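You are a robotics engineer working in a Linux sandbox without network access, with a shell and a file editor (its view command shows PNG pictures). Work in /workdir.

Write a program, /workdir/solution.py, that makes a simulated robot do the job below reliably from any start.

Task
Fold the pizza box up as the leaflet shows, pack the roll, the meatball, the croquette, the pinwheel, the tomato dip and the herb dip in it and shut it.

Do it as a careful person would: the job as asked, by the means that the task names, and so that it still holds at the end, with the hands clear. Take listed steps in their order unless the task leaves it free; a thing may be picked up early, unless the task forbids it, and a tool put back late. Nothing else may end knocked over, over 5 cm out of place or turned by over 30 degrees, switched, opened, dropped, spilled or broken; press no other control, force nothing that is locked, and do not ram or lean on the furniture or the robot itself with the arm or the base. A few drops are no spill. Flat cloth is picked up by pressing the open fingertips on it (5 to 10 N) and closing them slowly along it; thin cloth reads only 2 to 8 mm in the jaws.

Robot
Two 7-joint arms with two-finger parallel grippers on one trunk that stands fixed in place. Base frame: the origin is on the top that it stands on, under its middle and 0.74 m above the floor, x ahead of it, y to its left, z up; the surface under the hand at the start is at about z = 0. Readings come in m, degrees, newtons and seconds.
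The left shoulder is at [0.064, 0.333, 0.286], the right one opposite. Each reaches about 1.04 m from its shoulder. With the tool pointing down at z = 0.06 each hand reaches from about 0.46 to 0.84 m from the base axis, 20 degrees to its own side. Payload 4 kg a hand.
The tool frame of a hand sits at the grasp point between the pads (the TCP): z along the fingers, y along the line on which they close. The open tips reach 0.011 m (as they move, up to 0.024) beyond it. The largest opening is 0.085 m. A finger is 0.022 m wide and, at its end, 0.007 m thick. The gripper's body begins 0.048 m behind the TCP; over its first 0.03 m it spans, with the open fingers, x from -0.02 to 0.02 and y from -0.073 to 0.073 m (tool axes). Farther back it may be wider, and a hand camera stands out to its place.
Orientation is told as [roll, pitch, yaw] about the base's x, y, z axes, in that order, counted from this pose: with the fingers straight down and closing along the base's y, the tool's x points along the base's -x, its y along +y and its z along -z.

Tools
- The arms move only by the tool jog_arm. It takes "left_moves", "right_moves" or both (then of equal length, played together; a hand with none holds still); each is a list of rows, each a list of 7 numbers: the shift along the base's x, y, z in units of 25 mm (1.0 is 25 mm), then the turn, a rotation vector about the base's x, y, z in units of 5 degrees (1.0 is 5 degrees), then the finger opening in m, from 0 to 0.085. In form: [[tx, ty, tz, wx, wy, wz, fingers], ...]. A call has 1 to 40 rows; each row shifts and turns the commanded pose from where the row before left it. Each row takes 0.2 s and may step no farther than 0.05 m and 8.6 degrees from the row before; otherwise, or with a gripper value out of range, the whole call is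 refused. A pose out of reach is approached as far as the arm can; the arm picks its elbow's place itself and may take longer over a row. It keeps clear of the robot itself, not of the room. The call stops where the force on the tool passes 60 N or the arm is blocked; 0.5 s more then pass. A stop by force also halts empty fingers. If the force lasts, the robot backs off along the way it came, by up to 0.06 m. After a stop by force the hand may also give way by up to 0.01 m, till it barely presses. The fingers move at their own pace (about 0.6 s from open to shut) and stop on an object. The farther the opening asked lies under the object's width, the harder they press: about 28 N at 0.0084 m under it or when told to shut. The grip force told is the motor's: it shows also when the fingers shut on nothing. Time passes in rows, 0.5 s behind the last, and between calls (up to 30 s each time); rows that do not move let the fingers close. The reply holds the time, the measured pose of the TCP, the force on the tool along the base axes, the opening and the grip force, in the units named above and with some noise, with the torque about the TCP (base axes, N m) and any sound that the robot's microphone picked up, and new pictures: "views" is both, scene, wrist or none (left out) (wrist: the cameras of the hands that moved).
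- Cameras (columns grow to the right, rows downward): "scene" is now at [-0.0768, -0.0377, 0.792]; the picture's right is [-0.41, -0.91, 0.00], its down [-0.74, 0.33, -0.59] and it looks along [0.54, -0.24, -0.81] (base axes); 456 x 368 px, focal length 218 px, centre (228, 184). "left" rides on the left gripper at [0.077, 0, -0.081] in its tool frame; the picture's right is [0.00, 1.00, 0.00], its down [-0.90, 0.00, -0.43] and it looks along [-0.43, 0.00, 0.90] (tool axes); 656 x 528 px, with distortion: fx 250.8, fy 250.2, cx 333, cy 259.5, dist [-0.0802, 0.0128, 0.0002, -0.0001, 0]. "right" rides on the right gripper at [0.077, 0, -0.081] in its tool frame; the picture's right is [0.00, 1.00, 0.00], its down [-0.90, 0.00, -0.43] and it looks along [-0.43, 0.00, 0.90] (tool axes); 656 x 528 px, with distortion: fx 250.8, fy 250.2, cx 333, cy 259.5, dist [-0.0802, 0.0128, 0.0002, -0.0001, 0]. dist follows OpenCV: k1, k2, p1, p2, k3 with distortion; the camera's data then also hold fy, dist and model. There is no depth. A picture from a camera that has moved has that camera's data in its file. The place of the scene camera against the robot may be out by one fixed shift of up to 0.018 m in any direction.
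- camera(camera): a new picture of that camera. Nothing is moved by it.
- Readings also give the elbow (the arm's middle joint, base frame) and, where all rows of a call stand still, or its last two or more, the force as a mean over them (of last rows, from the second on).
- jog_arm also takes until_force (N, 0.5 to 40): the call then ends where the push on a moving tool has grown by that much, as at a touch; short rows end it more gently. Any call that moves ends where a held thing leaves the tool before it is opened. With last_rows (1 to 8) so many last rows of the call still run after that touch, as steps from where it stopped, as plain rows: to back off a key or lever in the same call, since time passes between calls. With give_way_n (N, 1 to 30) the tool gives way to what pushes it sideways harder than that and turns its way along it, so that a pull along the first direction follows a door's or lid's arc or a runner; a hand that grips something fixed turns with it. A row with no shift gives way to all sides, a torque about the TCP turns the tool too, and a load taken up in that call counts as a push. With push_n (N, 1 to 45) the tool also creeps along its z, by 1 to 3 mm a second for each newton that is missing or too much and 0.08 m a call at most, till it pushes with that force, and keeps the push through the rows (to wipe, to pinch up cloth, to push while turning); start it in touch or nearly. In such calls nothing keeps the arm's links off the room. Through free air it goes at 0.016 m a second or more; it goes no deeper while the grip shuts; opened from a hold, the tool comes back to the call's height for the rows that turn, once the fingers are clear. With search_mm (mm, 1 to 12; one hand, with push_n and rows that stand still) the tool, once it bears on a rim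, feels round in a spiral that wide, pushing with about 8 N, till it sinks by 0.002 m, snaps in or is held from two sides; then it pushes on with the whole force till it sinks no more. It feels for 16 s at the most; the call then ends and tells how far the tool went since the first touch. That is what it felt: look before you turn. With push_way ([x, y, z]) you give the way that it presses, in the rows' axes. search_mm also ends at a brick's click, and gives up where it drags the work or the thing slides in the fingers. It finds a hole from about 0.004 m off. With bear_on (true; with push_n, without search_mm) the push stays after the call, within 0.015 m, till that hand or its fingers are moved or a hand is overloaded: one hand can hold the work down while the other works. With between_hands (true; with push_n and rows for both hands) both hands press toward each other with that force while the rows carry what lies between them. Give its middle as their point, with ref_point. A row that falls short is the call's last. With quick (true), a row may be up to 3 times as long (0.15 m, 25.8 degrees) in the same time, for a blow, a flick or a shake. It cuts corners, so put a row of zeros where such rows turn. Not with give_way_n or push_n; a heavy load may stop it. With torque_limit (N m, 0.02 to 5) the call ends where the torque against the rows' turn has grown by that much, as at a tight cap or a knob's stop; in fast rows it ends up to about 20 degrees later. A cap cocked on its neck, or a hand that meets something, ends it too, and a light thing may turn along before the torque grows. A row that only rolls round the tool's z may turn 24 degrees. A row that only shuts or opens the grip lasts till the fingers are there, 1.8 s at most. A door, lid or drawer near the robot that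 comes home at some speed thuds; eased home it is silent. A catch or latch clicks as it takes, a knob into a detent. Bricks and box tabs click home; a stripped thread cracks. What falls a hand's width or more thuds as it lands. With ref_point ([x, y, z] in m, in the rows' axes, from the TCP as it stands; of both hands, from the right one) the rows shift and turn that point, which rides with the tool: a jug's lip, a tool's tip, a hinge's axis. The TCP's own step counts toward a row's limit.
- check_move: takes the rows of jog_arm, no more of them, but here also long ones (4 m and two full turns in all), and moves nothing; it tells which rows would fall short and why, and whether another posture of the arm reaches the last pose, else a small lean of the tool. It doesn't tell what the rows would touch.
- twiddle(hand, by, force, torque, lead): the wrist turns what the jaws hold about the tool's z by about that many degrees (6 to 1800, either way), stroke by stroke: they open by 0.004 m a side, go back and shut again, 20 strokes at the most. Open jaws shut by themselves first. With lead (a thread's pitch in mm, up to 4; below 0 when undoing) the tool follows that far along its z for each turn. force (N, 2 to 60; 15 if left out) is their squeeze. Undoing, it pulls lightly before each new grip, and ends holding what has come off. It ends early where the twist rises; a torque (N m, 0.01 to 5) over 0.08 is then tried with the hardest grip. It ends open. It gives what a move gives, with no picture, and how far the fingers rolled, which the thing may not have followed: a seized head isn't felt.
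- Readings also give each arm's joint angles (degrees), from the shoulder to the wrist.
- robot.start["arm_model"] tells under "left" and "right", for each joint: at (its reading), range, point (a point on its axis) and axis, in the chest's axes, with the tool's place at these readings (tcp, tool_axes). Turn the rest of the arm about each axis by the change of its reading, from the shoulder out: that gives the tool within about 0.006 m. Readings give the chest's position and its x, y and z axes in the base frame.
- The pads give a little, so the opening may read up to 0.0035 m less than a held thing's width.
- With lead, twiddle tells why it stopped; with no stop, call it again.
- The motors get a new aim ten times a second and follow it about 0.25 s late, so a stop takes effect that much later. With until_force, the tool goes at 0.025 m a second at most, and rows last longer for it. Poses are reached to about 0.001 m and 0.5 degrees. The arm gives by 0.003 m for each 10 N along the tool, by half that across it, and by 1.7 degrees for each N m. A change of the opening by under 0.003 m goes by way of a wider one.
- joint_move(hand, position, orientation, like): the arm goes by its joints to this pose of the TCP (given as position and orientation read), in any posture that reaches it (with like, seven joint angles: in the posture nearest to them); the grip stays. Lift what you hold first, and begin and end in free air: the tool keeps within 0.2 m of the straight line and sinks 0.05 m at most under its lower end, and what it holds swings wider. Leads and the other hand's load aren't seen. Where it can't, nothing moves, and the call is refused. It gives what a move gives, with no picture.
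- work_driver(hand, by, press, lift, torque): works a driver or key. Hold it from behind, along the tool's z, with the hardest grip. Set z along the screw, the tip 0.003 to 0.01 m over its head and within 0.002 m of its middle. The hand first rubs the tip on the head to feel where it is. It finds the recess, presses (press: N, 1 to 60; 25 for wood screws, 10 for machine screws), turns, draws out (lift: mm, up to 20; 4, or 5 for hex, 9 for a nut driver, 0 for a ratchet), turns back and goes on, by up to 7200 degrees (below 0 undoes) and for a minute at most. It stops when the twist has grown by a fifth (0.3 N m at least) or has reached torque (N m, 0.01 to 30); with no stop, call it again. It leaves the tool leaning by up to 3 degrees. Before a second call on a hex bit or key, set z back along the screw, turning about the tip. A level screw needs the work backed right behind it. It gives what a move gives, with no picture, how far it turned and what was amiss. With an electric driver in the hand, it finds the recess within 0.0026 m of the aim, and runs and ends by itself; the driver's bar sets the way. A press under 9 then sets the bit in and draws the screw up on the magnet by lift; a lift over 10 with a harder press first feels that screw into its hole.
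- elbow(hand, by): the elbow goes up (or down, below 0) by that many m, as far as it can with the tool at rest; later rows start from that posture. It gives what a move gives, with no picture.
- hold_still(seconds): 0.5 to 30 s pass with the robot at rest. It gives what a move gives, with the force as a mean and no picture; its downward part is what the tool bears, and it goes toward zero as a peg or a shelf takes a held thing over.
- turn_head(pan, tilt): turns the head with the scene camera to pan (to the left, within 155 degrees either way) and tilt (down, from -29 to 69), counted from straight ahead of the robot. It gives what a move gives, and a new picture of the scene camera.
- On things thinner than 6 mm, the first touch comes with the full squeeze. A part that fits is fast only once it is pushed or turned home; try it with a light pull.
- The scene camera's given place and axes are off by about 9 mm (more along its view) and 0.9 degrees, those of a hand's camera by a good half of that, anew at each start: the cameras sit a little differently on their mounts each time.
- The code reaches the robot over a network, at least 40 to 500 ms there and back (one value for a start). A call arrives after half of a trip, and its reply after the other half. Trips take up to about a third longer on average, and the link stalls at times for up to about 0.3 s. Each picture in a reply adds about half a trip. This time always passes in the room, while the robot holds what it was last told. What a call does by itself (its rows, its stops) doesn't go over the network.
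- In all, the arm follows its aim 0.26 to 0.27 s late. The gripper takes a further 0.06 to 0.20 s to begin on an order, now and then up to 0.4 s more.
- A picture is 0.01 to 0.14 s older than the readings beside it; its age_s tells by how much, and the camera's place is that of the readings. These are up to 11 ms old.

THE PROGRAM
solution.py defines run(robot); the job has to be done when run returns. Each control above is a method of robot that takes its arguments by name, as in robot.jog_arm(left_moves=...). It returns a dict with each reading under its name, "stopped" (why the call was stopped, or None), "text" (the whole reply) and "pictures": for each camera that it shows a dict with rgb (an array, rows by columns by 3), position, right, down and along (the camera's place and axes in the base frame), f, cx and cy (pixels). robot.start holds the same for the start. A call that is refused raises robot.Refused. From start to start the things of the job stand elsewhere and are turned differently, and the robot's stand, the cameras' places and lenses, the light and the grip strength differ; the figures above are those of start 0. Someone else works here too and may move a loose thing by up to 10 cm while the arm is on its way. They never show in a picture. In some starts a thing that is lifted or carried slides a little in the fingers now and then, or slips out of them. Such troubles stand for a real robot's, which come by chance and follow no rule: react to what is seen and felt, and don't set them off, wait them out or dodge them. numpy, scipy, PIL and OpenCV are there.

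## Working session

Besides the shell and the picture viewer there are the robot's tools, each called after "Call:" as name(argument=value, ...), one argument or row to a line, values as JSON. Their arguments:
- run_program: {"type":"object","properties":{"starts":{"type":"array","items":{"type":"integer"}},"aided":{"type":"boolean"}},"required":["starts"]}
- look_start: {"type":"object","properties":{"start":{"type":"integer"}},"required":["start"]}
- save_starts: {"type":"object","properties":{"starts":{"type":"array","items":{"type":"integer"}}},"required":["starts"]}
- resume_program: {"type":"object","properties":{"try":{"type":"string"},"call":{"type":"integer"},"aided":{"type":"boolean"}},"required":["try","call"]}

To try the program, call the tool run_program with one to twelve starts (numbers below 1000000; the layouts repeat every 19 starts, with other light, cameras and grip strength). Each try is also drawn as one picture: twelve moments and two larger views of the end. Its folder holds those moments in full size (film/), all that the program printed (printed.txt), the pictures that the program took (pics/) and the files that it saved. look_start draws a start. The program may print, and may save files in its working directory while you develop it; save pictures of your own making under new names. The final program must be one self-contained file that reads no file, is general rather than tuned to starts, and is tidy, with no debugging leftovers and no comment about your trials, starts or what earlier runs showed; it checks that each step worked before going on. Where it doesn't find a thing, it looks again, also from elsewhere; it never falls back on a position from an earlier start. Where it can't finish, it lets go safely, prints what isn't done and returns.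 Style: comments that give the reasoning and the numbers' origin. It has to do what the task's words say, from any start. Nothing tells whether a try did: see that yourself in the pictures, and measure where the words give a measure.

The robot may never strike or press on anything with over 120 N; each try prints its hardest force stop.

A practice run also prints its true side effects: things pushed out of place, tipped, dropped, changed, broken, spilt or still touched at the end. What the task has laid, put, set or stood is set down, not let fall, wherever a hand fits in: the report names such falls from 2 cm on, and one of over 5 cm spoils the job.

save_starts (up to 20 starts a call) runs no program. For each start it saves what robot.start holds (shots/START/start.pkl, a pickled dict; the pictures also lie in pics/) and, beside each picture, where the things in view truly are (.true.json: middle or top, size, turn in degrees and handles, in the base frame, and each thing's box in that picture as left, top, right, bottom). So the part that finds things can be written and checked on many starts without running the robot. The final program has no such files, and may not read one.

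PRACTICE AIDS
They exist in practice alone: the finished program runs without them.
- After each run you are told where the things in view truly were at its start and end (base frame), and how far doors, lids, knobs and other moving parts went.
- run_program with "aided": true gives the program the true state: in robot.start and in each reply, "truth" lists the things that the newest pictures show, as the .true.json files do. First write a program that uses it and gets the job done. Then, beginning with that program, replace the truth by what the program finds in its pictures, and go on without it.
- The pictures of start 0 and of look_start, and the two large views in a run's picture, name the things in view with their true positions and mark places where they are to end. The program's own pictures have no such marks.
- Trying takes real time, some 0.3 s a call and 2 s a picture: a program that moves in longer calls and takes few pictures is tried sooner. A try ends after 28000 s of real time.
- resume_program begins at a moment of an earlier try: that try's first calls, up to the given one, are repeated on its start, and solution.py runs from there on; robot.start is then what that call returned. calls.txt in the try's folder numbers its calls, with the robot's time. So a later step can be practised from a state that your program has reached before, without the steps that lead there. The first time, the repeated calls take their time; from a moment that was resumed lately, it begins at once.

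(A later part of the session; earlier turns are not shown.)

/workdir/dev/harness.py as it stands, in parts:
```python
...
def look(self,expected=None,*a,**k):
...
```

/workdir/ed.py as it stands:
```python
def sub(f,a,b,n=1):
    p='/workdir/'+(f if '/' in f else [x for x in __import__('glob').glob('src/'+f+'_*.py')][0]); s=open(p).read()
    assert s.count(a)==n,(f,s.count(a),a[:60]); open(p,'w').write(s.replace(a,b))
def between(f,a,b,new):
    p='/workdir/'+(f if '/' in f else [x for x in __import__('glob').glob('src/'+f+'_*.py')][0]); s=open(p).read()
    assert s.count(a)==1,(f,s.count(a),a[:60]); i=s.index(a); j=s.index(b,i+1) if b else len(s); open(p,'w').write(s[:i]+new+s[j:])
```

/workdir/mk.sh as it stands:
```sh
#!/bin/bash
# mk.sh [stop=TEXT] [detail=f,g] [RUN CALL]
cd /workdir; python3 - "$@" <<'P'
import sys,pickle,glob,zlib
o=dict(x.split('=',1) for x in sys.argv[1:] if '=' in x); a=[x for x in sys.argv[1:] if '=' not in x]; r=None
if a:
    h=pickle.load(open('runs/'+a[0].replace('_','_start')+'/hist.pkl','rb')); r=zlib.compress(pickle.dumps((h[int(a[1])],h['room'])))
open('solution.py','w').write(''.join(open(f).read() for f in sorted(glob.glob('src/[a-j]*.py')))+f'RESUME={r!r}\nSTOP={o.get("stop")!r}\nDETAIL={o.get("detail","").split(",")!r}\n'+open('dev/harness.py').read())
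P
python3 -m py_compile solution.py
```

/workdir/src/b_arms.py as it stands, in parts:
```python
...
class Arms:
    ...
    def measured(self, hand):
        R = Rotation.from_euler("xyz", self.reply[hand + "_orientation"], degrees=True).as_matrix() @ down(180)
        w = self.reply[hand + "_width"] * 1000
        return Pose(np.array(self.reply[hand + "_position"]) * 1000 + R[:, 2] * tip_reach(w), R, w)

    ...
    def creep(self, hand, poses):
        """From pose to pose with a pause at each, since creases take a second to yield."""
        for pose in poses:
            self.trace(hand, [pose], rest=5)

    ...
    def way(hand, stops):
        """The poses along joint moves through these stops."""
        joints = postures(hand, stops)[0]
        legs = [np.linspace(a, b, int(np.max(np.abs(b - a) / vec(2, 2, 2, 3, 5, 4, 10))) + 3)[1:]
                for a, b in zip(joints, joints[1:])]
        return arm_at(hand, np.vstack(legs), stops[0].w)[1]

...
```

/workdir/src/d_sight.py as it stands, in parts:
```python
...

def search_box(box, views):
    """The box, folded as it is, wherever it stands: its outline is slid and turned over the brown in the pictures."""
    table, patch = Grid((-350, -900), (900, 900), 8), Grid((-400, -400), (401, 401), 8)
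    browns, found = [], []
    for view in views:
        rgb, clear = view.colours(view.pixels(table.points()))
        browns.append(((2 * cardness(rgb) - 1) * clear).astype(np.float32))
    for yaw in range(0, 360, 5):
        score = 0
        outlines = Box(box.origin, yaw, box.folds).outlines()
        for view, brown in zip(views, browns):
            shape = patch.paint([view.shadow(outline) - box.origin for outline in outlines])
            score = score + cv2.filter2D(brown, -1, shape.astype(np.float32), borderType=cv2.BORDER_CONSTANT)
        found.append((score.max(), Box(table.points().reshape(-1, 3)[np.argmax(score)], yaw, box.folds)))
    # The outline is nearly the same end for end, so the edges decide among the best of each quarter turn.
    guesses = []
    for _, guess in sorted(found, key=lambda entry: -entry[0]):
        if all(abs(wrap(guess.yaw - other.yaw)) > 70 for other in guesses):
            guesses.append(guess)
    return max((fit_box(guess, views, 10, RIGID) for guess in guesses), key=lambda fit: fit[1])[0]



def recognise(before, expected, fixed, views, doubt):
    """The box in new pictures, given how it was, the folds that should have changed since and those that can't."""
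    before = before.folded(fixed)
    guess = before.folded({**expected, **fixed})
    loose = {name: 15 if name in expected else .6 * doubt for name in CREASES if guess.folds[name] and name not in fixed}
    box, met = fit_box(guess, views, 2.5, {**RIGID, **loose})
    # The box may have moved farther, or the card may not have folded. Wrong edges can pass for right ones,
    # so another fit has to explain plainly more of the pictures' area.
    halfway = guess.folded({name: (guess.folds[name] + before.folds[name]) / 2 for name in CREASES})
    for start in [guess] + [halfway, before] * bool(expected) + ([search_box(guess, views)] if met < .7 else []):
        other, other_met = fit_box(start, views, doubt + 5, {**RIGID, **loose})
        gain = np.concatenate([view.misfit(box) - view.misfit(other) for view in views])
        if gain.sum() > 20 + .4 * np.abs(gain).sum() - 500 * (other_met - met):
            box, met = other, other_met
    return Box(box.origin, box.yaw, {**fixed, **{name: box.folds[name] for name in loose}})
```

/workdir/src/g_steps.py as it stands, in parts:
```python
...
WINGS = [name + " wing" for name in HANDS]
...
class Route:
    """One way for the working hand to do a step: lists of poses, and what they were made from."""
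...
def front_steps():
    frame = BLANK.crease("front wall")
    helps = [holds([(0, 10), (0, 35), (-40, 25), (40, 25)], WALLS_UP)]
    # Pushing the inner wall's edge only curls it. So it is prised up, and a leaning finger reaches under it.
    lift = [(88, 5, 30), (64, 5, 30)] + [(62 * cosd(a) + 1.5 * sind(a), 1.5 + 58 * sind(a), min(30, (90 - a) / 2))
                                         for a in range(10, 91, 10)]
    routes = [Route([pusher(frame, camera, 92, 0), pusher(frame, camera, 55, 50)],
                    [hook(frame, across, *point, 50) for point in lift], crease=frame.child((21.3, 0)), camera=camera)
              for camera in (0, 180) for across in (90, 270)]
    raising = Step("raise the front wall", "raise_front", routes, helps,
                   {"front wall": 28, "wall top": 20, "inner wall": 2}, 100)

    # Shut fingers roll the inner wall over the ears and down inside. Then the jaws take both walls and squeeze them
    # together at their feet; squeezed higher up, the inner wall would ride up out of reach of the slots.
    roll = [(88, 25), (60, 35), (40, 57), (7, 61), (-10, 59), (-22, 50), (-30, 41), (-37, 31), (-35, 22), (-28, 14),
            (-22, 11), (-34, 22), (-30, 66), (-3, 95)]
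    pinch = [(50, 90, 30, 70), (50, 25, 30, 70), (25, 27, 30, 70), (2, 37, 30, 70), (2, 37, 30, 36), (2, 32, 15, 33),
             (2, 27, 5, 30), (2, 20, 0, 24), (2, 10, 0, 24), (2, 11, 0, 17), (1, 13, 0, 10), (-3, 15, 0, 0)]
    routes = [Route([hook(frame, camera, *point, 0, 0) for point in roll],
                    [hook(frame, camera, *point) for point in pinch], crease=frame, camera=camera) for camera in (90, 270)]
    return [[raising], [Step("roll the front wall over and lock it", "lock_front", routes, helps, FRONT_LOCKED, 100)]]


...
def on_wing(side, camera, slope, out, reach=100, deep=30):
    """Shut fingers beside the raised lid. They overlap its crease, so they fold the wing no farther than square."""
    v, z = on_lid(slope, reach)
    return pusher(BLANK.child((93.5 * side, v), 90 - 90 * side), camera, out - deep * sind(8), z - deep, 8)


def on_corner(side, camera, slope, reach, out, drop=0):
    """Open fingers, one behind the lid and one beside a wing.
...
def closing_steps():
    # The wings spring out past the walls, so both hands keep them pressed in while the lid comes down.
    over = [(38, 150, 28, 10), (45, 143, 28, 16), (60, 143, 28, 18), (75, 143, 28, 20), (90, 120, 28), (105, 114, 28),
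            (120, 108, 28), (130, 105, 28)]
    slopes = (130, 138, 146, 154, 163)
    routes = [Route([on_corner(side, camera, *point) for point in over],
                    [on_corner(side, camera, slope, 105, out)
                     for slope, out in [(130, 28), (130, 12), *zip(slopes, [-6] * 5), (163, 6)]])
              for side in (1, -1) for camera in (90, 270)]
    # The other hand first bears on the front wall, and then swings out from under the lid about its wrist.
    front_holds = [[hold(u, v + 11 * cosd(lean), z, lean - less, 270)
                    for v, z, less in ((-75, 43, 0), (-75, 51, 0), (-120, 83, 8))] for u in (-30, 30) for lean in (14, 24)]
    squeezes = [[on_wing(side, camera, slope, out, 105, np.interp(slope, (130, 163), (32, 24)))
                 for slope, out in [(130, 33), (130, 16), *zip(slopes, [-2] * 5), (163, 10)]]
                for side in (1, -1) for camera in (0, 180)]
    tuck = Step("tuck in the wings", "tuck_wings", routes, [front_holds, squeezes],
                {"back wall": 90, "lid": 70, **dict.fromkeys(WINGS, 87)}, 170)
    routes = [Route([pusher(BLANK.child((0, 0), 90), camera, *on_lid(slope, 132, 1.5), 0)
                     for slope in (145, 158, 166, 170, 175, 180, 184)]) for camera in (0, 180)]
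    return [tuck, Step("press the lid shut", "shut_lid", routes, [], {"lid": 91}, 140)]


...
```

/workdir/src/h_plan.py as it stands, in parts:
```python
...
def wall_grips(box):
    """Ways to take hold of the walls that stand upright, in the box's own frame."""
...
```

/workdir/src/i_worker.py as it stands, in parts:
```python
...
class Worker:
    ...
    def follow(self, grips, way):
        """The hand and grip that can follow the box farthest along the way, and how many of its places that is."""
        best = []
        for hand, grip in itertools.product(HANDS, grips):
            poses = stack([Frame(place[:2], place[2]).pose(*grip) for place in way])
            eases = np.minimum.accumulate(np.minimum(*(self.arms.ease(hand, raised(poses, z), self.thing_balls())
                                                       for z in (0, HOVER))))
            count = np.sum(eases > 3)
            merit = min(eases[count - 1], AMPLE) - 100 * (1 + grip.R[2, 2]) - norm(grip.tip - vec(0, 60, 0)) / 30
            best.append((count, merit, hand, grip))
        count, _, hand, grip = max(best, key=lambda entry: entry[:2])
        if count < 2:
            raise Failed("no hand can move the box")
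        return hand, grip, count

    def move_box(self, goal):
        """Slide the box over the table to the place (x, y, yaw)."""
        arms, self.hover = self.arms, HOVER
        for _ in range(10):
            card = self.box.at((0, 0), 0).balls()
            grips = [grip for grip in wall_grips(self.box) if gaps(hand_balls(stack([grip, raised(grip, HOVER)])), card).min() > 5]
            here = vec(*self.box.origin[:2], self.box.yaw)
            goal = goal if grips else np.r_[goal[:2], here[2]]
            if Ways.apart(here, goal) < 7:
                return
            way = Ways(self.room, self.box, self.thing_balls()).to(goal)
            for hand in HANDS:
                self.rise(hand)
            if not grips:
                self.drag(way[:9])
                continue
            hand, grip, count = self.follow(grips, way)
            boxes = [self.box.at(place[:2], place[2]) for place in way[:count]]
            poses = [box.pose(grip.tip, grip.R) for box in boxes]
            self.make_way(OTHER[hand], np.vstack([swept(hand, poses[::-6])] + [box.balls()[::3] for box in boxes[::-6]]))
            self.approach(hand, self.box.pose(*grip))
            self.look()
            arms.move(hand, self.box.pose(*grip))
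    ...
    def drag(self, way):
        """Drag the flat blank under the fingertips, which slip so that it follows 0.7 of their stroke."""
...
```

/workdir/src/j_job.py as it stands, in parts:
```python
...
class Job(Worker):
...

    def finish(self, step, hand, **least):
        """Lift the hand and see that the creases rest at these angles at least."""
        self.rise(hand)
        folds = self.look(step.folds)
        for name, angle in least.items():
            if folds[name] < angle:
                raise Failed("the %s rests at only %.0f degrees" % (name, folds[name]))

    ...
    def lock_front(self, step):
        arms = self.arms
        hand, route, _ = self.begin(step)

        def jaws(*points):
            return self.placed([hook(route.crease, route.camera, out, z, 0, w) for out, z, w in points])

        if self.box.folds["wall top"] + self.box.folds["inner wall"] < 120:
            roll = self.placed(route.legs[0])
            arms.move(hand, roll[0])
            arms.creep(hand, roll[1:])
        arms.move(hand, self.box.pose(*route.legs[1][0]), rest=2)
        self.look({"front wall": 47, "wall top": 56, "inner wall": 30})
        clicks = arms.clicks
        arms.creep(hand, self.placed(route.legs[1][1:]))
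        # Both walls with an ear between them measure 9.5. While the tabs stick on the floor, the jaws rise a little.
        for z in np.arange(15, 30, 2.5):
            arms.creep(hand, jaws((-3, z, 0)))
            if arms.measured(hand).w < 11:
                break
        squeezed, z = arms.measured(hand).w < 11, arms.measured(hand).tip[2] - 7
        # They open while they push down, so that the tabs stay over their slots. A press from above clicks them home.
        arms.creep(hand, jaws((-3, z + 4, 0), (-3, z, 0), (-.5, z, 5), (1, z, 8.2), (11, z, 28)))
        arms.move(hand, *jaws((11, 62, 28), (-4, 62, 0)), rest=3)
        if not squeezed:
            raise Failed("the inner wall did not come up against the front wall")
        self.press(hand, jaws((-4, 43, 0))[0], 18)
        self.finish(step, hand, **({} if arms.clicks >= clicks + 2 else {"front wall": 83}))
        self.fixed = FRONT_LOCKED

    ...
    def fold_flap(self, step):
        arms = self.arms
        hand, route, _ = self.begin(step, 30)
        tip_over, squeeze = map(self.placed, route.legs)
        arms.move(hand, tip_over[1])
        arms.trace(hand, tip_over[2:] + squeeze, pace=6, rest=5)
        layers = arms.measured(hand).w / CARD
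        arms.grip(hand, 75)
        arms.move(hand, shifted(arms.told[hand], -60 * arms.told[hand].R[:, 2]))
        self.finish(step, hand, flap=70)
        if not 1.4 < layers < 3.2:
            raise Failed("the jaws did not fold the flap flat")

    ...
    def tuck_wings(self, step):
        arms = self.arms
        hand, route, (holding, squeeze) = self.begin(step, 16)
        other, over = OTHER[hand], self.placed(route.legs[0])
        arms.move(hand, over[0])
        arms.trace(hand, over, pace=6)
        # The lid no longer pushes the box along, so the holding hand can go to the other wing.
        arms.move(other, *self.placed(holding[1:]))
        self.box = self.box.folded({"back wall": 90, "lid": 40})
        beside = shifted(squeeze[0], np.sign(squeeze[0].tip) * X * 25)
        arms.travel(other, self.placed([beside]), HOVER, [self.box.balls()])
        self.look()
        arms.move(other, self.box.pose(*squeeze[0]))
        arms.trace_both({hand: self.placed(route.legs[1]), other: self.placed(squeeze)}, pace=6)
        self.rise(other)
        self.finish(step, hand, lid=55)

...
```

```bash
cd /workdir && ./lc 064_37 700 900; ls runs | tail -12; ls runs/064_start37 runs/064_start37/film
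```

```text
L#717 (335,-188,-10.8) met79/79 err[-0.8 -0.3] -0.1 FW=89 WT=85(84) IW=94(95) BW=40(39) L=7(8) F=99 LS=89 LFE=89 LBE=92 LW=41 RS=89(90) RFE=89(90) RBE
-#718 move_box l[100.4 45.3 23.7] w28.9 F[0.5 3.3 11.3] 
-#719 move_box l[100.8 42.8 26.1] w3.0 F[0.8 1. 15.9] 
-#720 move_box l[68.4 78.8 25.6] w3.2 F[3.2 2.3 15.8] 
-#721 move_box l[67.8 78.9 26.9] w25.9 F[1.4 0.7 2.3] 
L#725 (419,-230,67.0) met95/96 err[-0.4 0.7] -0.4
== moved at call 725
L#731 (420,-230,67.1) met93/93 err[-0.1 0.2] -0.1
L#740 (420,-229,67.3) met94/95 err[0. 0.2] 0.2 F=93(98)
-#742 tuck_wings l[82.7 29.7 128.2] w85.1 F[-0.8 0.4 1.8] H14 
L#750 (421,-230,66.8) met96/96 err[-0.9 0.1] -0.1 BW=90(91) L=38(38)
 [0.4 -1.] -0.1 BW=91 L=38 LW=44 RW=43
-#756 tuck_wings l[69. 11.4 112.8] w85.5 F[4.1 0.3 1.8] r[-117.3 7. 87.9] F[-4.1 -0.1 -0.8] 
 [-8. -3.] -2.2 BW=91 L=36 LW=79 RW=43
-#760 tuck_wings l[54. 11.2 111.9] w86.3 F[7.9 2.1 2.] r[-101.1 7.2 87.6] F[-8. -0.7 0.1] 
 [-0. -3.7] -3.0 BW=91 L=37 LW=97 RW=91
-#764 tuck_wings l[52.8 -0.4 103.] w86.3 F[6.2 1. 2.5] r[-100.6 -2.9 79.3] F[-7.2 -0. -0.5] 
 [0.7 -8.1] -3.2 BW=91 L=43 LW=96 RW=95
!#768 tuck_wings l[54.3 -6.1 95.4] w85.4 F[3.1 -0.9 1.4] r[-101.5 -9.7 73.5] F[-3.8 -2. 1.8] stopped in row 4 (left hand): the held thing left the too
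-#769 tuck_wings l[52.6 -10.6 91.7] w85.7 F[5.4 0. 4.1] r[-100.3 -11.3 69.6] F[-6.8 0.4 -0.8] 
 [0.7 -11.8] -3.7 BW=91 L=50 LW=97 RW=94
-#773 tuck_wings l[51.5 -17.4 81.5] w85.7 F[5.3 1.7 5.1] r[-100. -18.4 57.9] F[-7.5 -0.6 -0.5] 
 [2.1 -12.9] -4.4 BW=91 L=57 LW=95 RW=98
-#777 tuck_wings l[50.4 -24.4 65.3] w86.0 F[4.8 0.2 3.8] r[-99. -23.2 45.6] F[-3.4 0.3 -2.6] 
 [2.4 -14.6] -5.1 BW=91 L=67 LW=98 RW=101
-#781 tuck_wings l[59.5 -23.4 63.] w85.2 F[-1.4 0.8 1.9] r[-110.3 -24.7 46.3] F[0.1 -0.7 -0.2] 
 [2.5 -13.9] -4.4 BW=91 L=68 LW=87 RW=87
L#790 (433,-234,62.7) met97/97/97/96 err[-1.3 1.2] 0.2 BW=91(91) L=68(69) F=87(98) LW=88(87) RW=82(87)
== tuck in the wings at call 790
L#795 (434,-234,62.4) met97/97 err[-0.5 0.5] -0.0 F=88(98)
-#802 shut_lid r[-0. -45.8 37.1] F[-0.6 1.7 7.8] 
L#808 (434,-233,62.4) met98/98/98/98 err[0.1 0.7] -0.1 L=85(92) F=88(97)
== press the lid shut at call 808
EXC SystemError('stop') ['work:2130', 'g:2242']
END cpu 18 mem 220
060_start9
061_start9
062_start12
062_start19
062_start20
062_start30
062_start33
062_start34
062_start37
062_start8
063_start37
064_start37
runs/064_start37:
calls.txt
film
film.png
hist.pkl
log.txt
pics
printed.txt
solution.py
views.pkl

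runs/064_start37/film:
00_1441s.png
01_1483s.png
02_1490s.png
03_1526s.png
04_1530s.png
05_1535s.png
06_1538s.png
07_1544s.png
08_1546s.png
09_1556s.png
10_1564s.png
11_1588s.png
```

```bash
cd /workdir && ./lc 062_19 355 470 | cut -c1-130
```

```text
L#362 (331,-112,153.5) met95/95/82/80 err[0.1 0.4] 0.1 FW=0(-0) WT=25(33) IW=11(0)
-#364 raise_front l[0.5 -111.1 43.7] w49.8 F[1.1 -1. -1.4] H43 
L#368 (331,-112,153.5) met95/95/95/95 err[-0.1 0.5] 0.0 FW=28(28) WT=33(33) IW=4(2)
== raise the front wall at call 368
L#375 (331,-112,153.5) met95/95 err[-0.2 0.4] 0.2
-#380 lock_front l[-0.7 -67.5 60.7] F[0.6 -2.1 1.8] H42 
-#381 lock_front l[-0.1 -56.6 51.7] F[0.4 -4.1 3.5] H42 
-#382 lock_front l[-0.6 -48.2 44.6] F[-0.5 -2.3 5.] H42 
-#383 lock_front l[-1.7 -39.3 35.1] F[-1.2 -0.6 5.6] H43 
-#384 lock_front l[-1.8 -41.3 27.4] F[0.6 -0. 6.8] H42 
-#385 lock_front l[-1.8 -45.3 20.7] F[0.2 2.5 7.2] H41 
-#386 lock_front l[-1.8 -50.4 16.8] F[-1.6 4.5 7.4] H42 
-#387 lock_front l[0.1 -43.1 23.7] F[0.6 3.9 1.9] H42 
L#393 (331,-112,153.5) met95/96/95/95 err[0.4 1.4] 0.1 FW=52(52) WT=51(57) IW=29(25)
-#396 lock_front l[-1. -50.7 55.6] w71.1 F[1. -2.5 -1.2] H42 
-#397 lock_front l[-0.5 -65.3 48.1] w36.3 F[-1.6 -2.1 1.3] H42 
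-#398 lock_front l[-0.1 -65.5 38.1] w33.4 F[0.5 -2.2 1.9] H42 
-#399 lock_front l[-0.3 -65.4 32.1] w30.3 F[1.5 -1.6 3.4] H42 
-#400 lock_front l[-0.7 -68. 25.9] w25.0 F[-0. -1.1 6.4] H42 
-#401 lock_front l[-1.3 -68. 15.8] w25.5 F[0.1 -1.4 7.7] H42 
-#402 lock_front l[-1.3 -70.4 14.8] w21.0 F[-1.4 -1.2 3.8] H42 
-#403 lock_front l[-1.2 -71.8 15.2] w19.9 F[-2.1 2.9 -2.5] H42 
-#404 lock_front l[-1.1 -71.9 15.3] w19.7 F[-3.5 4.5 -4.6] H42 
-#405 lock_front l[-1.1 -71.9 15.4] w19.7 F[-3.1 4.9 -2.4] H42 
-#406 lock_front l[-0.9 -72.2 15.7] w19.7 F[-4.2 5.6 -8.2] H41 
-#407 lock_front l[-0.5 -72.4 16.3] w19.1 F[-5. 4.3 -11.5] H44 
-#408 lock_front l[-0.1 -72.3 18.2] w19.1 F[-4.3 4.2 -12.] H44 
-#409 lock_front l[0.4 -72.1 20.] w19.1 F[-5.5 5.6 -12.8] H45 
-#410 lock_front l[0.8 -72.4 21.9] w18.7 F[-4.6 5.3 -12.3] H45 
-#411 lock_front l[1. -73.7 16.9] w17.8 F[-1.3 3.8 -6.4] H42 
-#412 lock_front l[0.9 -73.8 16.9] w17.8 F[1.1 2.5 4.2] H42 
-#413 lock_front l[0.8 -73.8 16.9] w17.8 F[1.3 2. 1.3] H42 
-#414 lock_front l[0.8 -74.2 17.] w17.1 F[1.7 2.8 0.9] H41 
-#415 lock_front l[-0.4 -74.7 18.4] w28.4 F[1. 1.8 2.8] H42 
FAILED #416 roll the front wall over and lock it : the inner wall did not come up against the front wall
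L#422 (330,-111,153.8) met98/98 err[0.5 1.2] -0.1 WT=49(57) IW=51(42)
PLAN 25s (330,-111,154) 3 | (330,-171,-170) 3 | (290,-171,-104) 1 | (350,-31,172) 8
L#426 (329,-111,154.0) met92/91 err[0.8 1.6] 0.1 WT=49(57)
L#433 (330,-111,154.0) met97/98 err[0.5 1.] 0.1
L#451 (330,-111,154.0) met97/97/97/97 err[0.3 1.5] 0.1 FW=41(42) WT=53(57) IW=47(42)
-#454 lock_front l[0.2 -51.3 55.8] w71.3 F[0.2 -3. -1.7] H40 
-#455 lock_front l[0.5 -65.8 48.4] w36.4 F[-1.9 -2.4 0.6] H40 
-#456 lock_front l[1.2 -65.2 38.3] w33.4 F[0.5 -2.9 0.3] H40 
-#457 lock_front l[0.5 -66.3 32.5] w31.1 F[0.3 -1.8 2.7] H40 
!#458 lock_front l[-0.2 -68.2 26.4] w27.6 F[0.4 0.2 2.5] H4 stopped in row 4 (left hand): the held thing left the tool; 
-#459 lock_front l[-0.5 -68.8 21.3] w24.3 F[0.2 -1.8 3.6] r[-40. 24.5 6.6] F[1.1 2.5 41.7] 
-#460 lock_front l[-1.4 -68.5 11.] w24.3 F[0.7 0.2 3.2] H42 
-#461 lock_front l[-1.3 -69.8 10.5] w20.8 F[-2.8 2.8 -1.3] H42 
-#462 lock_front l[-1.2 -71.9 11.1] w16.3 F[-4.6 4.5 -6.5] H41 
-#463 lock_front l[-0.9 -75.2 11.6] w9.3 F[-3. 1.9 -7.3] H41 
-#464 lock_front l[-0.8 -75.1 11.7] w9.3 F[-4.5 1.3 -7.2] H41 
-#465 lock_front l[-0.8 -75.2 11.6] w9.3 F[0.1 1.1 5.6] H41 
-#466 lock_front l[-0.8 -75.1 11.4] w9.3 F[4. -2.8 15.2] H41 
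!#467 lock_front l[-0.7 -75. 10.9] w9.7 F[2.6 -0.5 11.1] H42 heard: click, click
-#468 lock_front l[-0.9 -75.2 7.2] w9.3 F[-0.6 -0.6 3.7] H42 
```

```bash
cd /workdir && for r in 8 12 19 20 30 33 34 37; do echo "## $r"; grep -B60 '== roll the front' runs/062_start$r/log.txt | grep -E '^L#|FAILED' | cut -c1-140; grep -B12 '== raise the front' runs/062_start$r/log.txt | grep -E '^L#|FAILED' | cut -c1-140; done
```

```text
## 8
L#382 (251,27,45.5) met90/90/90/90 err[ 0.2 -0.5] 0.2 FW=1(-0) WT=22(28) IW=8(0)
L#388 (251,26,45.5) met89/89/89/89 err[-0.1 -0.6] 0.1 FW=29(28) WT=27(28) IW=5(1)
L#395 (251,26,45.4) met86/86 err[ 0.  -0.3] 0.1
L#413 (252,26,45.5) met89/90/77/76 err[ 0.3 -0.8] 0.1 FW=53(52) WT=57(57) IW=26(27)
L#439 (252,25,45.2) met95/96/96/96 err[0.2 0.1] 0.0 FW=89(89) WT=71(83) IW=109(96) LS=89(88) LFE=89 RS=89(88) RFE=89(90)
L#382 (251,27,45.5) met90/90/90/90 err[ 0.2 -0.5] 0.2 FW=1(-0) WT=22(28) IW=8(0)
L#388 (251,26,45.5) met89/89/89/89 err[-0.1 -0.6] 0.1 FW=29(28) WT=27(28) IW=5(1)
## 12
L#345 (382,307,-170.4) met96/96/96/96 err[0.  0.3] -0.1 FW=-1(-0) WT=22(29) IW=13(0)
L#351 (383,307,-170.5) met96/97/96/96 err[0.  0.5] -0.1 FW=29(30) WT=29(30) IW=8(2)
L#358 (383,307,-170.7) met96/96 err[-0.1  0.3] -0.2
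L#376 (382,308,-170.4) met98/98/98/77 err[0.4 0.2] 0.1 FW=52(52) WT=59(57) IW=25(27)
L#401 (383,309,-170.3) met94/93/95/89 err[-0.  -0.2] 0.2 FW=90(89) WT=79(82) IW=101(97) LS=89 LFE=89 RS=85(88) RFE=78(90)
L#345 (382,307,-170.4) met96/96/96/96 err[0.  0.3] -0.1 FW=-1(-0) WT=22(29) IW=13(0)
L#351 (383,307,-170.5) met96/97/96/96 err[0.  0.5] -0.1 FW=29(30) WT=29(30) IW=8(2)
## 19
FAILED #416 roll the front wall over and lock it : the inner wall did not come up against the front wall
L#422 (330,-111,153.8) met98/98 err[0.5 1.2] -0.1 WT=49(57) IW=51(42)
L#426 (329,-111,154.0) met92/91 err[0.8 1.6] 0.1 WT=49(57)
L#433 (330,-111,154.0) met97/98 err[0.5 1. ] 0.1
L#451 (330,-111,154.0) met97/97/97/97 err[0.3 1.5] 0.1 FW=41(42) WT=53(57) IW=47(42)
L#478 (330,-111,154.3) met97/97/97/54 err[ 0.6 -0.7] 0.2 FW=92(89) WT=78(82) IW=101(97) LS=89(88) LFE=87(90) RS=89(88) RFE=86
L#362 (331,-112,153.5) met95/95/82/80 err[0.1 0.4] 0.1 FW=0(-0) WT=25(33) IW=11(0)
L#368 (331,-112,153.5) met95/95/95/95 err[-0.1  0.5] 0.0 FW=28(28) WT=33(33) IW=4(2)
## 20
L#357 (363,-112,171.4) met98/98/86/86 err[-0.6 -0.1] 0.0 FW=1(-0) WT=22(30) IW=9(0)
L#363 (363,-112,171.4) met98/98/98/82 err[-1.2  0. ] 0.0 FW=28(28) WT=27(30) IW=4(1)
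L#370 (363,-112,171.4) met98/98 err[-1.   0.1] 0.0
L#388 (364,-112,171.4) met98/98/98/98 err[-0.9  0.3] -0.1 FW=51(52) WT=48(54) IW=32(26)
L#415 (364,-113,171.5) met97/98/98/95 err[-0.9  0.3] 0.0 FW=88(89) WT=79(83) IW=113(96) LS=90(89) LFE=93(90) RS=87(89) RFE=89(90)
L#357 (363,-112,171.4) met98/98/86/86 err[-0.6 -0.1] 0.0 FW=1(-0) WT=22(30) IW=9(0)
L#363 (363,-112,171.4) met98/98/98/82 err[-1.2  0. ] 0.0 FW=28(28) WT=27(30) IW=4(1)
## 30
FAILED #441 roll the front wall over and lock it : the inner wall did not come up against the front wall
L#447 (442,-208,153.1) met98/98 err[-0.   1.1] 0.0 IW=54(47) RFE=98(88)
L#451 (442,-208,153.1) met98/98 err[-0.2  1.1] 0.0 IW=55(47) RFE=99(88)
L#459 (442,-208,153.2) met98/98 err[-0.4  1.1] 0.2
L#477 (443,-208,153.2) met97/98/98/98 err[-0.1  0.7] -0.0 FW=41(42) WT=60(57) IW=42(47)
L#505 (443,-207,153.1) met95/95/95/95 err[-0.5  0.3] 0.1 FW=89(89) WT=73(82) IW=106(97) LS=89(88) LFE=84(90) RS=88 RFE=89(90)
L#387 (442,-209,152.4) met97/97/97/97 err[-0.5  0.5] 0.0 FW=1(-0) WT=22(31) IW=12(0)
L#393 (442,-209,152.4) met97/97/97/96 err[-0.5  0.6] 0.3 FW=28(28) WT=27(32) IW=9(2)
## 33
L#345 (437,313,151.3) met96/96/96/96 err[0.3 1. ] -0.0 FW=1(-0) WT=24(34) IW=14(1)
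L#351 (438,313,151.4) met96/96/96/96 err[0.2 0.6] 0.2 FW=30(29) WT=31(34) IW=8(1)
L#358 (438,313,151.3) met95/95 err[0.1 0.6] 0.0
L#376 (438,314,151.4) met98/98/98/78 err[0.1 0.7] 0.1 FW=52(52) WT=57(57) IW=27(28)
L#408 (438,316,151.8) met94/94/94/86 err[0.5 0.8] -0.1 FW=89(89) WT=76(81) IW=102(98) LS=89(88) LFE=89(90) RS=88 RFE=89
L#345 (437,313,151.3) met96/96/96/96 err[0.3 1. ] -0.0 FW=1(-0) WT=24(34) IW=14(1)
L#351 (438,313,151.4) met96/96/96/96 err[0.2 0.6] 0.2 FW=30(29) WT=31(34) IW=8(1)
## 34
L#336 (349,-113,171.1) met97/97/97/86 err[-0.3  0.3] 0.0 FW=1(-0) WT=20(28) IW=9(0)
L#342 (349,-113,171.1) met97/97/97/78 err[-0.2  1. ] 0.2 FW=28(30) WT=30(29) IW=3(2)
L#349 (349,-113,171.1) met97/97 err[-0.1  0.7] 0.0
L#367 (349,-113,171.1) met98/98/97/97 err[0.3 1.4] 0.0 FW=51(52) WT=47(57) IW=37(26)
L#398 (349,-111,171.9) met93/92/92/93 err[0.1 0.9] -0.1 FW=89(89) WT=62(83) IW=83(96) LS=89(89) LFE=89(90) RS=89(89) RFE=89
L#336 (349,-113,171.1) met97/97/97/86 err[-0.3  0.3] 0.0 FW=1(-0) WT=20(28) IW=9(0)
L#342 (349,-113,171.1) met97/97/97/78 err[-0.2  1. ] 0.2 FW=28(30) WT=30(29) IW=3(2)
## 37
L#335 (260,-150,157.7) met97/96/96/90 err[-0.4  1.1] -0.1 FW=-1(-0) WT=20(26) IW=9(0)
L#341 (260,-150,157.7) met96/96/96/82 err[-0.3  0.7] -0.1 FW=31(31) WT=22(27) IW=11(2)
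L#348 (260,-149,157.7) met95/95 err[-0.3  0.6] -0.0 IW=11(1)
L#366 (260,-149,157.8) met96/96/95/72 err[0.  0.6] 0.1 FW=53(52) WT=50(57) IW=33(25)
L#395 (261,-146,158.0) met89/90/90/86 err[0.4 0.6] 0.2 FW=89(89) WT=77(84) IW=100(95) LS=88(89) LFE=69(90) RS=88(89) RFE=89
L#335 (260,-150,157.7) met97/96/96/90 err[-0.4  1.1] -0.1 FW=-1(-0) WT=20(26) IW=9(0)
L#341 (260,-150,157.7) met96/96/96/82 err[-0.3  0.7] -0.1 FW=31(31) WT=22(27) IW=11(2)
```

```bash
cd /workdir && ./lc 062_30 421 440 | cut -c1-90;  for r in 8 12 20 33 34 37; do echo "## $r"; n=$(grep -B60 '== roll the front' runs/062_start$r/log.txt | grep -E '^L#.*FW=5' | sed 's/L#\([0-9]*\).*/\1/'); ./lc 062_$r $((n+7)) $((n+12)) all | cut -c1-80; done
```

```text
-#421 lock_front l[-1. -49.8 56.5] w71.3 F[0.5 -2. -1.4] H40 
-#423 lock_front l[-0.2 -64. 39.] w33.1 F[0.5 -2.2 2.1] H40 
-#424 lock_front l[-1. -64.5 32.4] w30.3 F[1. -1.7 3.8] H40 
-#425 lock_front l[-1.7 -67.7 25.5] w24.8 F[-0.1 -1.5 4.5] H41 
-#426 lock_front l[-2.4 -67.4 17.7] w25.3 F[-0.8 -1.8 6.8] H41 
-#427 lock_front l[-2.1 -69.9 16.4] w20.2 F[-1.7 -0.3 4.2] H41 
-#428 lock_front l[-2. -71.4 16.6] w19.0 F[-1.6 0.1 3.2] H39 
-#429 lock_front l[-1.9 -71.6 16.7] w19.0 F[-4.6 3. -0.1] H40 
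-#430 lock_front l[-1.8 -71.6 16.8] w19.0 F[-4. 2.7 -1.7] H40 
-#431 lock_front l[-1.6 -71.8 16.9] w18.8 F[-6.5 3.7 -5.5] H40 
-#432 lock_front l[-0.8 -71.8 16.9] w18.8 F[-6.6 4.1 -9.] H41 
-#433 lock_front l[-0.2 -72.1 17.3] w18.8 F[-5.5 3.2 -10.4] H41 
-#434 lock_front l[0.4 -72.1 18.7] w18.3 F[-7. 3.8 -11.2] H41 
-#435 lock_front l[1. -73.1 21.] w17.0 F[-6.5 4.3 -11.3] H43 
-#436 lock_front l[1. -73.6 19.] w17.0 F[2.9 1.4 -1.9] H42 
-#437 lock_front l[0.8 -73.7 19.] w17.0 F[4.9 -0.1 3.6] H40 
-#438 lock_front l[0.7 -73.8 19.1] w16.6 F[4.1 -1.4 4.8] H40 
-#439 lock_front l[0.6 -74. 19.1] w15.6 F[3.7 -0.9 3.2] H41 
-#440 lock_front l[-0.7 -74. 16.7] w28.5 F[-1.6 1.5 2.4] H41 
## 8
!#420 lock_front H4 r[0.7 -67.8 23.8] w24.2 F[0.3 -0.3 1.2] stopped in row 4 (ri
-#421 lock_front l[-40.2 25.7 6.6] F[1.8 2.5 43.4] r[1.2 -68.3 23.] w24.0 F[0.3 
-#422 lock_front H44 r[1.6 -67.4 13.2] w24.5 F[1.2 0.1 5.5] 
-#423 lock_front H44 r[1.4 -69.4 12.8] w20.9 F[0.9 3.8 1.8] 
-#424 lock_front H43 r[1.3 -70.9 13.3] w18.0 F[1.8 3.3 -1.4] 
-#425 lock_front H43 r[0.9 -75.1 14.8] w9.2 F[2.8 -1.3 -4.4] 
## 12
!#383 lock_front l[0.9 -66.9 24.8] w25.4 F[0.6 -0.4 2.8] H3 stopped in row 6 (le
-#384 lock_front l[-0.1 -67.2 21.2] w25.4 F[0.8 0.1 4.8] r[39.5 25.3 4.4] F[2.3 
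-#385 lock_front l[-1.5 -67.3 10.9] w24.3 F[1.2 2.1 3.2] H36 
-#386 lock_front l[-1.5 -69.5 10.9] w21.5 F[-0.4 3.4 1.1] H35 
-#387 lock_front l[-0.8 -71.6 11.6] w19.3 F[-0.9 6. -2.4] H34 
-#388 lock_front l[-0.9 -76.4 12.7] w9.2 F[-0.4 -3. -3.5] H33 
## 20
-#395 lock_front l[-0.6 -65. 29.9] w30.5 F[-1.3 0.8 3.4] r[1. 35.8 6.4] F[1.7 4.
-#396 lock_front l[-0.7 -67.2 21.9] w24.5 F[-0.5 0.8 4.3] H46 
-#397 lock_front l[-1.1 -66.6 11.8] w25.4 F[0.5 1.8 5.] H45 
-#398 lock_front l[-1.1 -67.8 11.1] w21.4 F[-1. 6.3 0.4] H46 
-#399 lock_front l[-0.8 -69.6 11.6] w19.2 F[-2.7 7.8 -4.4] H45 
-#400 lock_front l[-0.8 -74.2 12.9] w10.3 F[-2.6 2.5 -2.4] H45 
## 33
-#383 lock_front l[1. -68.9 23.7] w24.4 F[0.2 -0.4 4.1] H26 
!#384 lock_front l[0.6 -68.6 19.3] w25.8 F[-0.4 1.1 -0.3] H2 stopped in row 3 (l
!#385 lock_front l[-0.5 -68.9 14.8] w25.8 F[-0.5 1. -0.2] r[-41. 24.5 5.] F[0.6 
-#386 lock_front l[-0.4 -69.4 13.6] w25.3 F[-0.8 -0.3 4.4] r[-41.1 24.1 4.6] F[-
.#387 lock_front l[-0.3 -71.5 13.4] w21.2 F[-0.1 1. 1.7] H30 
-#388 lock_front l[-0.3 -72.1 13.7] w20.6 F[-0.5 4.1 2.2] H28 
## 34
-#374 lock_front l[-2.1 -69.5 25.6] w22.7 F[0.6 -5.8 8.6] H39 
!#375 lock_front l[-2.8 -70.5 20.3] w26.0 F[-0.4 -1.6 0.] H4 stopped in row 4 (l
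-#376 lock_front l[-2.5 -69.7 15.9] w26.0 F[-0.7 -5.8 8.7] r[-39.8 24.2 3.7] F[2
-#377 lock_front l[-2.5 -72.4 15.2] w21.0 F[-1.7 -6.3 7.3] H46 
-#378 lock_front l[-2.5 -73.5 15.6] w19.9 F[-2.1 -4. 3.8] H46 
-#379 lock_front l[-2.4 -73.7 15.7] w19.3 F[-3.7 -0.6 -0.1] H46 
## 37
-#373 lock_front l[-0.7 -68.8 24.3] w22.6 F[-0.7 -0.8 6.8] H42 
!#374 lock_front l[0.8 -69. 17.5] w28.5 F[1.7 -0.4 0.5] H4 stopped in row 4 (lef
-#375 lock_front l[-1.4 -70. 14.7] w24.4 F[2.6 -4.1 6.6] r[-40.5 25.7 6.3] F[-1.
-#376 lock_front l[-1.4 -72. 14.4] w20.9 F[1. -1.4 2.6] H48 
.#377 lock_front l[-1.3 -72.9 14.8] w18.8 F[-1.4 -0.5 -0.9] H48 
-#378 lock_front l[-1.3 -74. 15.] w18.0 F[2.5 1.1 -0.4] H47 
```

```bash
cd /workdir && for r in 30 37; do echo "## $r"; n=$(grep -n 'tuck_wings' runs/062_start$r/log.txt | head -1 | cut -d: -f1); tail -n +$n runs/062_start$r/log.txt | grep -vE '^\.' | sed 's/  */ /g' | head -28 | cut -c1-170; done
```

```text
## 30
-#900 1654s tuck_wings l[ 78.4 33.2 132.6] w85.3 F[-0.5 1.6 1.4] H16 
L#908 (412,-145,117.6) met95/95 err[ 0.3 -0. ] -0.1 BW=90(91) L=39(38)
-#910 1673s tuck_wings l[ 57.1 -19.6 68.4] w85.3 F[-1.2 0.3 3.7] r[-111.4 -25.4 46.8] w0.2 F[0. 0. 1.5] 
L#916 (418,-135,103.8) met98/97/98/98 err[-0.4 0.3] 0.5 BW=85(85) L=58(58) LW=85(85) RW=28(27)
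FAILED #916 tuck in the wings : the box is not where it was
L#919 (418,-135,103.4) met97/97 err[-0.2 -0.3] 0.1
PLAN 0s (418,-135,103) 2
L#924 (418,-135,103.3) met97/97 err[-0.1 0.2] -0.1
L#932 (418,-135,103.3) met92/92 err[-0.2 0.3] -0.0
L#942 (416,-135,103.5) met97/98 err[-0.1 2.2] 0.3 L=53(57)
-#944 1725s tuck_wings l[ 59.8 -20.2 67.7] w86.2 F[-1.2 0.1 2. ] r[-110.4 -26.1 47. ] w0.2 F[-0.2 0. -0.4] 
L#950 (421,-123,100.7) met98/98/98/98 err[-0.5 0.2] 0.4 BW=83(83) L=66(65) LW=86(85) RW=19(18)
== tuck in the wings at call 950
L#955 (421,-123,100.6) met98/98 err[-0.2 -0.2] 0.3
-#960 1743s shut_lid l[ -1.6 -45.1 63.7] w0.0 F[ 3.2 2.6 13.1] 
-#961 1744s shut_lid l[ -1.7 -46.4 63.1] w0.0 F[ 8.7 6.7 29.6] 
FAILED #961 press the lid shut : the lid is blocked
L#965 (422,-124,100.3) met98/99 err[-0.2 -0.3] 0.1 F=111(102)
PLAN 0s (422,-124,100) 1
L#969 (422,-124,100.3) met98/98 err[-0.2 -0.2] 0.1 F=111(102)
-#973 1756s shut_lid l[ -0.2 -43.6 66.3] w0.0 F[-0. 0.5 2. ] 
-#974 1757s shut_lid l[ -0.2 -44.7 63.8] w0.0 F[ 4.4 3.5 16. ] 
-#975 1759s shut_lid l[ -2.8 -47.6 63.3] w0.0 F[ 6.7 4.6 29.3] 
FAILED #975 press the lid shut : the lid is blocked
L#979 (425,-126,100.0) met98/98 err[-0.2 0.1] 0.0 F=116(102)
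PLAN 0s (425,-126,100) 1
L#983 (425,-126,100.0) met98/98 err[-0.4 0.1] 0.0 F=116(102)
-#988 1772s shut_lid l[ -1.3 -45.8 63.8] w0.0 F[ 2.9 3.7 14.2] 
## 37
-#731 1486s tuck_wings l[-78.7 15.4 115.9] w85.3 F[-0.7 1.4 1.6] H16 
L#738 (336,-189,-10.5) met92/93 err[-0. -0.7] 0.2 BW=91(91) L=38(39)
-#740 1504s tuck_wings l[-56.6 -19.9 68.6] w85.3 F[1.7 0.2 3.4] r[110.9 -26. 47.3] w0.1 F[-0.6 -0.2 0.3] 
L#746 (326,-206,5.2) met48/55/57/33/30/80/98/98/85 err[-0.3 -0.5] -0.1 BW=82(83) L=56(55) LW=28(29) RW=60(83)
FAILED #746 tuck in the wings : the box is not where it was
L#749 (326,-206,5.2) met97/98 err[-0.3 -0.5] -0.1 RW=61(83)
PLAN 7s (326,-206,5) 0 | (386,-206,77) 2
L#755 (326,-205,5.2) met70/89 err[0.1 0.5] -0.1 L=61(64) RW=61(86)
-#756 1538s bear_on l[-0.1 23.1 41.5] w0.2 F[-6.9 10.9 53.6] 
!#757 1539s press l[-0.1 23.8 42.8] w0.2 F[-1.1 1.2 1.9] stopped in row 2 (left hand): the force on the tool passed its limit at 65 N (the readings are from after the sto
FAILED #757 moved : a move was stopped: stopped in row 2 (left hand): the force on the tool passed its limit at 65 N (the readings are from after the stop); the commanded
L#761 (325,-205,5.1) met97/97 err[-0.2 1.2] -0.0 L=72(74) LW=28(-5) RW=82(86)
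PLAN 7s (325,-205,5) 0 | (385,-205,77) 2
L#765 (326,-205,5.1) met97/97 err[-0.2 1.1] 0.0 LW=28(-5)
-#766 1559s bear_on l[ 0.3 23.4 41.7] w0.2 F[-6.2 11.6 54.1] 
!#767 1560s press l[ 0.4 24. 42.8] w0.2 F[-1.5 2.7 3.5] stopped in row 2 (left hand): the force on the tool passed its limit at 66 N (the readings are from after the stop
FAILED #767 moved : a move was stopped: stopped in row 2 (left hand): the force on the tool passed its limit at 66 N (the readings are from after the stop); the commanded
L#771 (326,-205,5.0) met97/97 err[-0.1 1.1] -0.1 LW=29(-5)
PLAN 7s (326,-205,5) 0 | (326,-185,-7) 2
L#775 (326,-205,5.0) met98/98 err[-0.2 1.1] -0.1 LW=29(-5)
-#776 1578s bear_on l[ 0.5 24. 41.8] w0.2 F[-7. 12.7 55.1] 
!#777 1579s press l[ 0.5 24.2 42.8] w0.2 F[-0.2 0.8 3.4] stopped in row 2 (left hand): the force on the tool passed its limit at 64 N (the readings are from after the sto
FAILED #777 moved : a move was stopped: stopped in row 2 (left hand): the force on the tool passed its limit at 64 N (the readings are from after the stop); the commanded
EXC Failed('a move was stopped: stopped in row 2 (left hand): the force on the tool passed its limit at 64 N (the readings are from after the stop); the commanded pose is
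END 1580s cpu 152 mem 356
```

```bash
cd /workdir && cat > e1.py <<'E'
from ed import *
# tuck path
sub('g','''    slopes = (130, 138, 146, 154, 163)
''','''    # They grip the wings well under the lid, so they move back along it or they would drag the box forward.
    downward = [(130, 106), (138, 103), (146, 100), (154, 97), (163, 94)]
''')
sub('g','''                    [on_corner(side, camera, slope, 105, out)
                     for slope, out in [(130, 28), (130, 12), *zip(slopes, [-6] * 5), (163, 6)]])''',
'''                    [on_corner(side, camera, *point, out) for point, out in zip(clamp, (28, 12, *[-5] * 5, 6))])''')
sub('g','''    routes = [Route([on_corner(side, camera, *point) for point in over],''','''    clamp = downward[:1] * 2 + downward + downward[-1:]
    routes = [Route([on_corner(side, camera, *point) for point in over],''')
sub('g','''    squeezes = [[on_wing(side, camera, slope, out, 105, np.interp(slope, (130, 163), (32, 24)))
                 for slope, out in [(130, 33), (130, 16), *zip(slopes, [-2] * 5), (163, 10)]]''',
'''    squeezes = [[on_wing(side, camera, slope, out, reach, np.interp(slope, (130, 163), (32, 22)))
                 for (slope, reach), out in zip(clamp, (33, 16, *[-1] * 5, 10))]''')
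sub('g','(120, 108, 28), (130, 105, 28)]','(120, 108, 28), (130, 106, 28)]')
# lock: servo the depth
sub('g','(2, 27, 5, 30), (2, 20, 0, 24), (2, 10, 0, 24), (2, 11, 0, 17), (1, 13, 0, 10), (-3, 15, 0, 0)]','(2, 27, 5, 30), (2, 20, 0, 24), (2, 12, 0, 24)]')
sub('j','''        # Both walls with an ear''','''        for z in range(10, -3, -3):
            arms.creep(hand, jaws((2, z, 24)))
            if arms.measured(hand).tip[2] < 12:
                break
        arms.creep(hand, jaws((2, 10, 17), (1, 12, 10)))
        # Both walls with an ear''')
sub('j','for z in np.arange(15, 30, 2.5):','for z in np.arange(14, 30, 2):')
# flap
sub('j','self.finish(step, hand, flap=70)','self.finish(step, hand)')
# finish with doubt
sub('j','def finish(self, step, hand, **least):','def finish(self, step, hand, doubt=4, **least):')
sub('j','folds = self.look(step.folds)\n','folds = self.look(step.folds, doubt)\n')
sub('j','self.finish(step, hand, lid=55)','self.finish(step, hand, 12, lid=55, **dict.fromkeys(WINGS, 55))')
# drag only when flat
sub('i','''            if not grips:
                self.drag(way[:9])''','''            if not wall_grips(self.box):
                self.drag(way[:9])''')
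sub('i','goal = goal if grips else np.r_[goal[:2], here[2]]','goal = goal if wall_grips(self.box) else np.r_[goal[:2], here[2]]')
sub('i','count, _, hand, grip = max(best, key=lambda entry: entry[:2])','count, _, hand, grip = max(best, key=lambda entry: entry[:2], default=(0, 0, None, None))')
# search_box
sub('d','def search_box(box, views):','def search_box(box, views, most_turn=180):')
sub('d','    for yaw in range(0, 360, 5):\n        score = 0','    for yaw in box.yaw + np.arange(-most_turn, most_turn, 5):\n        score = 0')
sub('d','[search_box(guess, views)]','[search_box(guess, views, 60)]')
sub('d','key=lambda fit: fit[1])[0]\n\n\n\n','key=lambda fit: fit[1])[0]\n\n\n')
E
python3 e1.py && ./mk.sh && cat t12.py | head -40; ls runs/*/hist.pkl | tr '\n' ' '
```

```text
from vo import *
keys='s0 l0 l1 l2 l3 l4 r0 r1 r2 r3 r4'.split()
def short(s): return ''.join(w[0] for w in s.name.split() if w not in('the','of','in','up','and','it'))
def setup(n):
    V,B,T=calibrated(n); r=Room(); th={k:Frame(np.array(T[k]['centre'])*1000,T[k]['yaw']) for k in KINDS}
    r.survey([V[k] for k in keys],B,th); a=object.__new__(Arms); a.room=r
    return a,B,th
if __name__=='__main__':
  t=time.time(); G=folding_steps(); C=closing_steps(); print('steps',time.time()-t)
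  for n in map(int,sys.argv[1:]):
    a,B,th=setup(n); t=time.time()
    def usable(k): 
        f=th[k]; out={}
        for h in HANDS:
            ok=[g for g in grips(k) if a.ease(h,[raised(Frame((*f.origin[:2],KINDS[k].foot),f.yaw+y).pose(*g),z) for y in range(0,360,180 if k=='croquette' else 30) for z in (45,90)]).reshape(-1,2).min(1).max()>10]
            out[h]=ok[:1] if ok and ok[0].R[2,2]<-.99 else ok
        return out
    groups=G+[[packing_step(k,usable(k)) for k in KINDS]+C]
    avoid=np.array([(*th[k].origin,25) for k in KINDS if KINDS[k].foot])
    try:
        st=plan_stations(a,groups,B,avoid)
        print(n,f'{time.time()-t:.0f}s',' | '.join(f"({b.origin[0]:.0f},{b.origin[1]:.0f},{b.yaw:.0f}) "+' '.join(short(s) for s in ss if s.action!='pack') for b,w,ss in st),flush=True)
    except Failed as e: print(n,e,flush=True)
runs/012_start11/hist.pkl runs/013_start17/hist.pkl runs/014_start17/hist.pkl runs/015_start17/hist.pkl runs/017_start17/hist.pkl runs/018_start17/hist.pkl runs/019_start17/hist.pkl runs/020_start17/hist.pkl runs/021_start17/hist.pkl runs/022_start17/hist.pkl runs/023_start17/hist.pkl runs/024_start17/hist.pkl runs/025_start17/hist.pkl runs/026_start17/hist.pkl runs/027_start17/hist.pkl runs/028_start17/hist.pkl runs/029_start17/hist.pkl runs/030_start17/hist.pkl runs/031_start17/hist.pkl runs/032_start17/hist.pkl runs/033_start17/hist.pkl runs/034_start17/hist.pkl runs/035_start17/hist.pkl runs/036_start17/hist.pkl runs/037_start17/hist.pkl runs/038_start17/hist.pkl runs/039_start17/hist.pkl runs/040_start17/hist.pkl runs/041_start17/hist.pkl runs/042_start17/hist.pkl runs/043_start17/hist.pkl runs/047_start17/hist.pkl runs/048_start17/hist.pkl runs/049_start17/hist.pkl runs/050_start17/hist.pkl runs/053_start14/hist.pkl runs/053_start17/hist.pkl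 runs/053_start8/hist.pkl runs/054_start14/hist.pkl runs/055_start14/hist.pkl runs/056_start0/hist.pkl runs/056_start11/hist.pkl runs/056_start14/hist.pkl runs/056_start17/hist.pkl runs/056_start4/hist.pkl runs/056_start8/hist.pkl runs/057_start14/hist.pkl runs/058_start14/hist.pkl runs/059_start1/hist.pkl runs/059_start18/hist.pkl runs/059_start2/hist.pkl runs/059_start4/hist.pkl runs/059_start5/hist.pkl runs/059_start7/hist.pkl runs/060_start10/hist.pkl runs/060_start12/hist.pkl runs/060_start13/hist.pkl runs/060_start15/hist.pkl runs/060_start16/hist.pkl runs/060_start3/hist.pkl runs/060_start6/hist.pkl runs/060_start9/hist.pkl runs/061_start9/hist.pkl runs/062_start12/hist.pkl runs/062_start19/hist.pkl runs/062_start20/hist.pkl runs/062_start30/hist.pkl runs/062_start33/hist.pkl runs/062_start34/hist.pkl runs/062_start37/hist.pkl runs/062_start8/hist.pkl runs/063_start37/hist.pkl runs/064_start37/hist.pkl 
```

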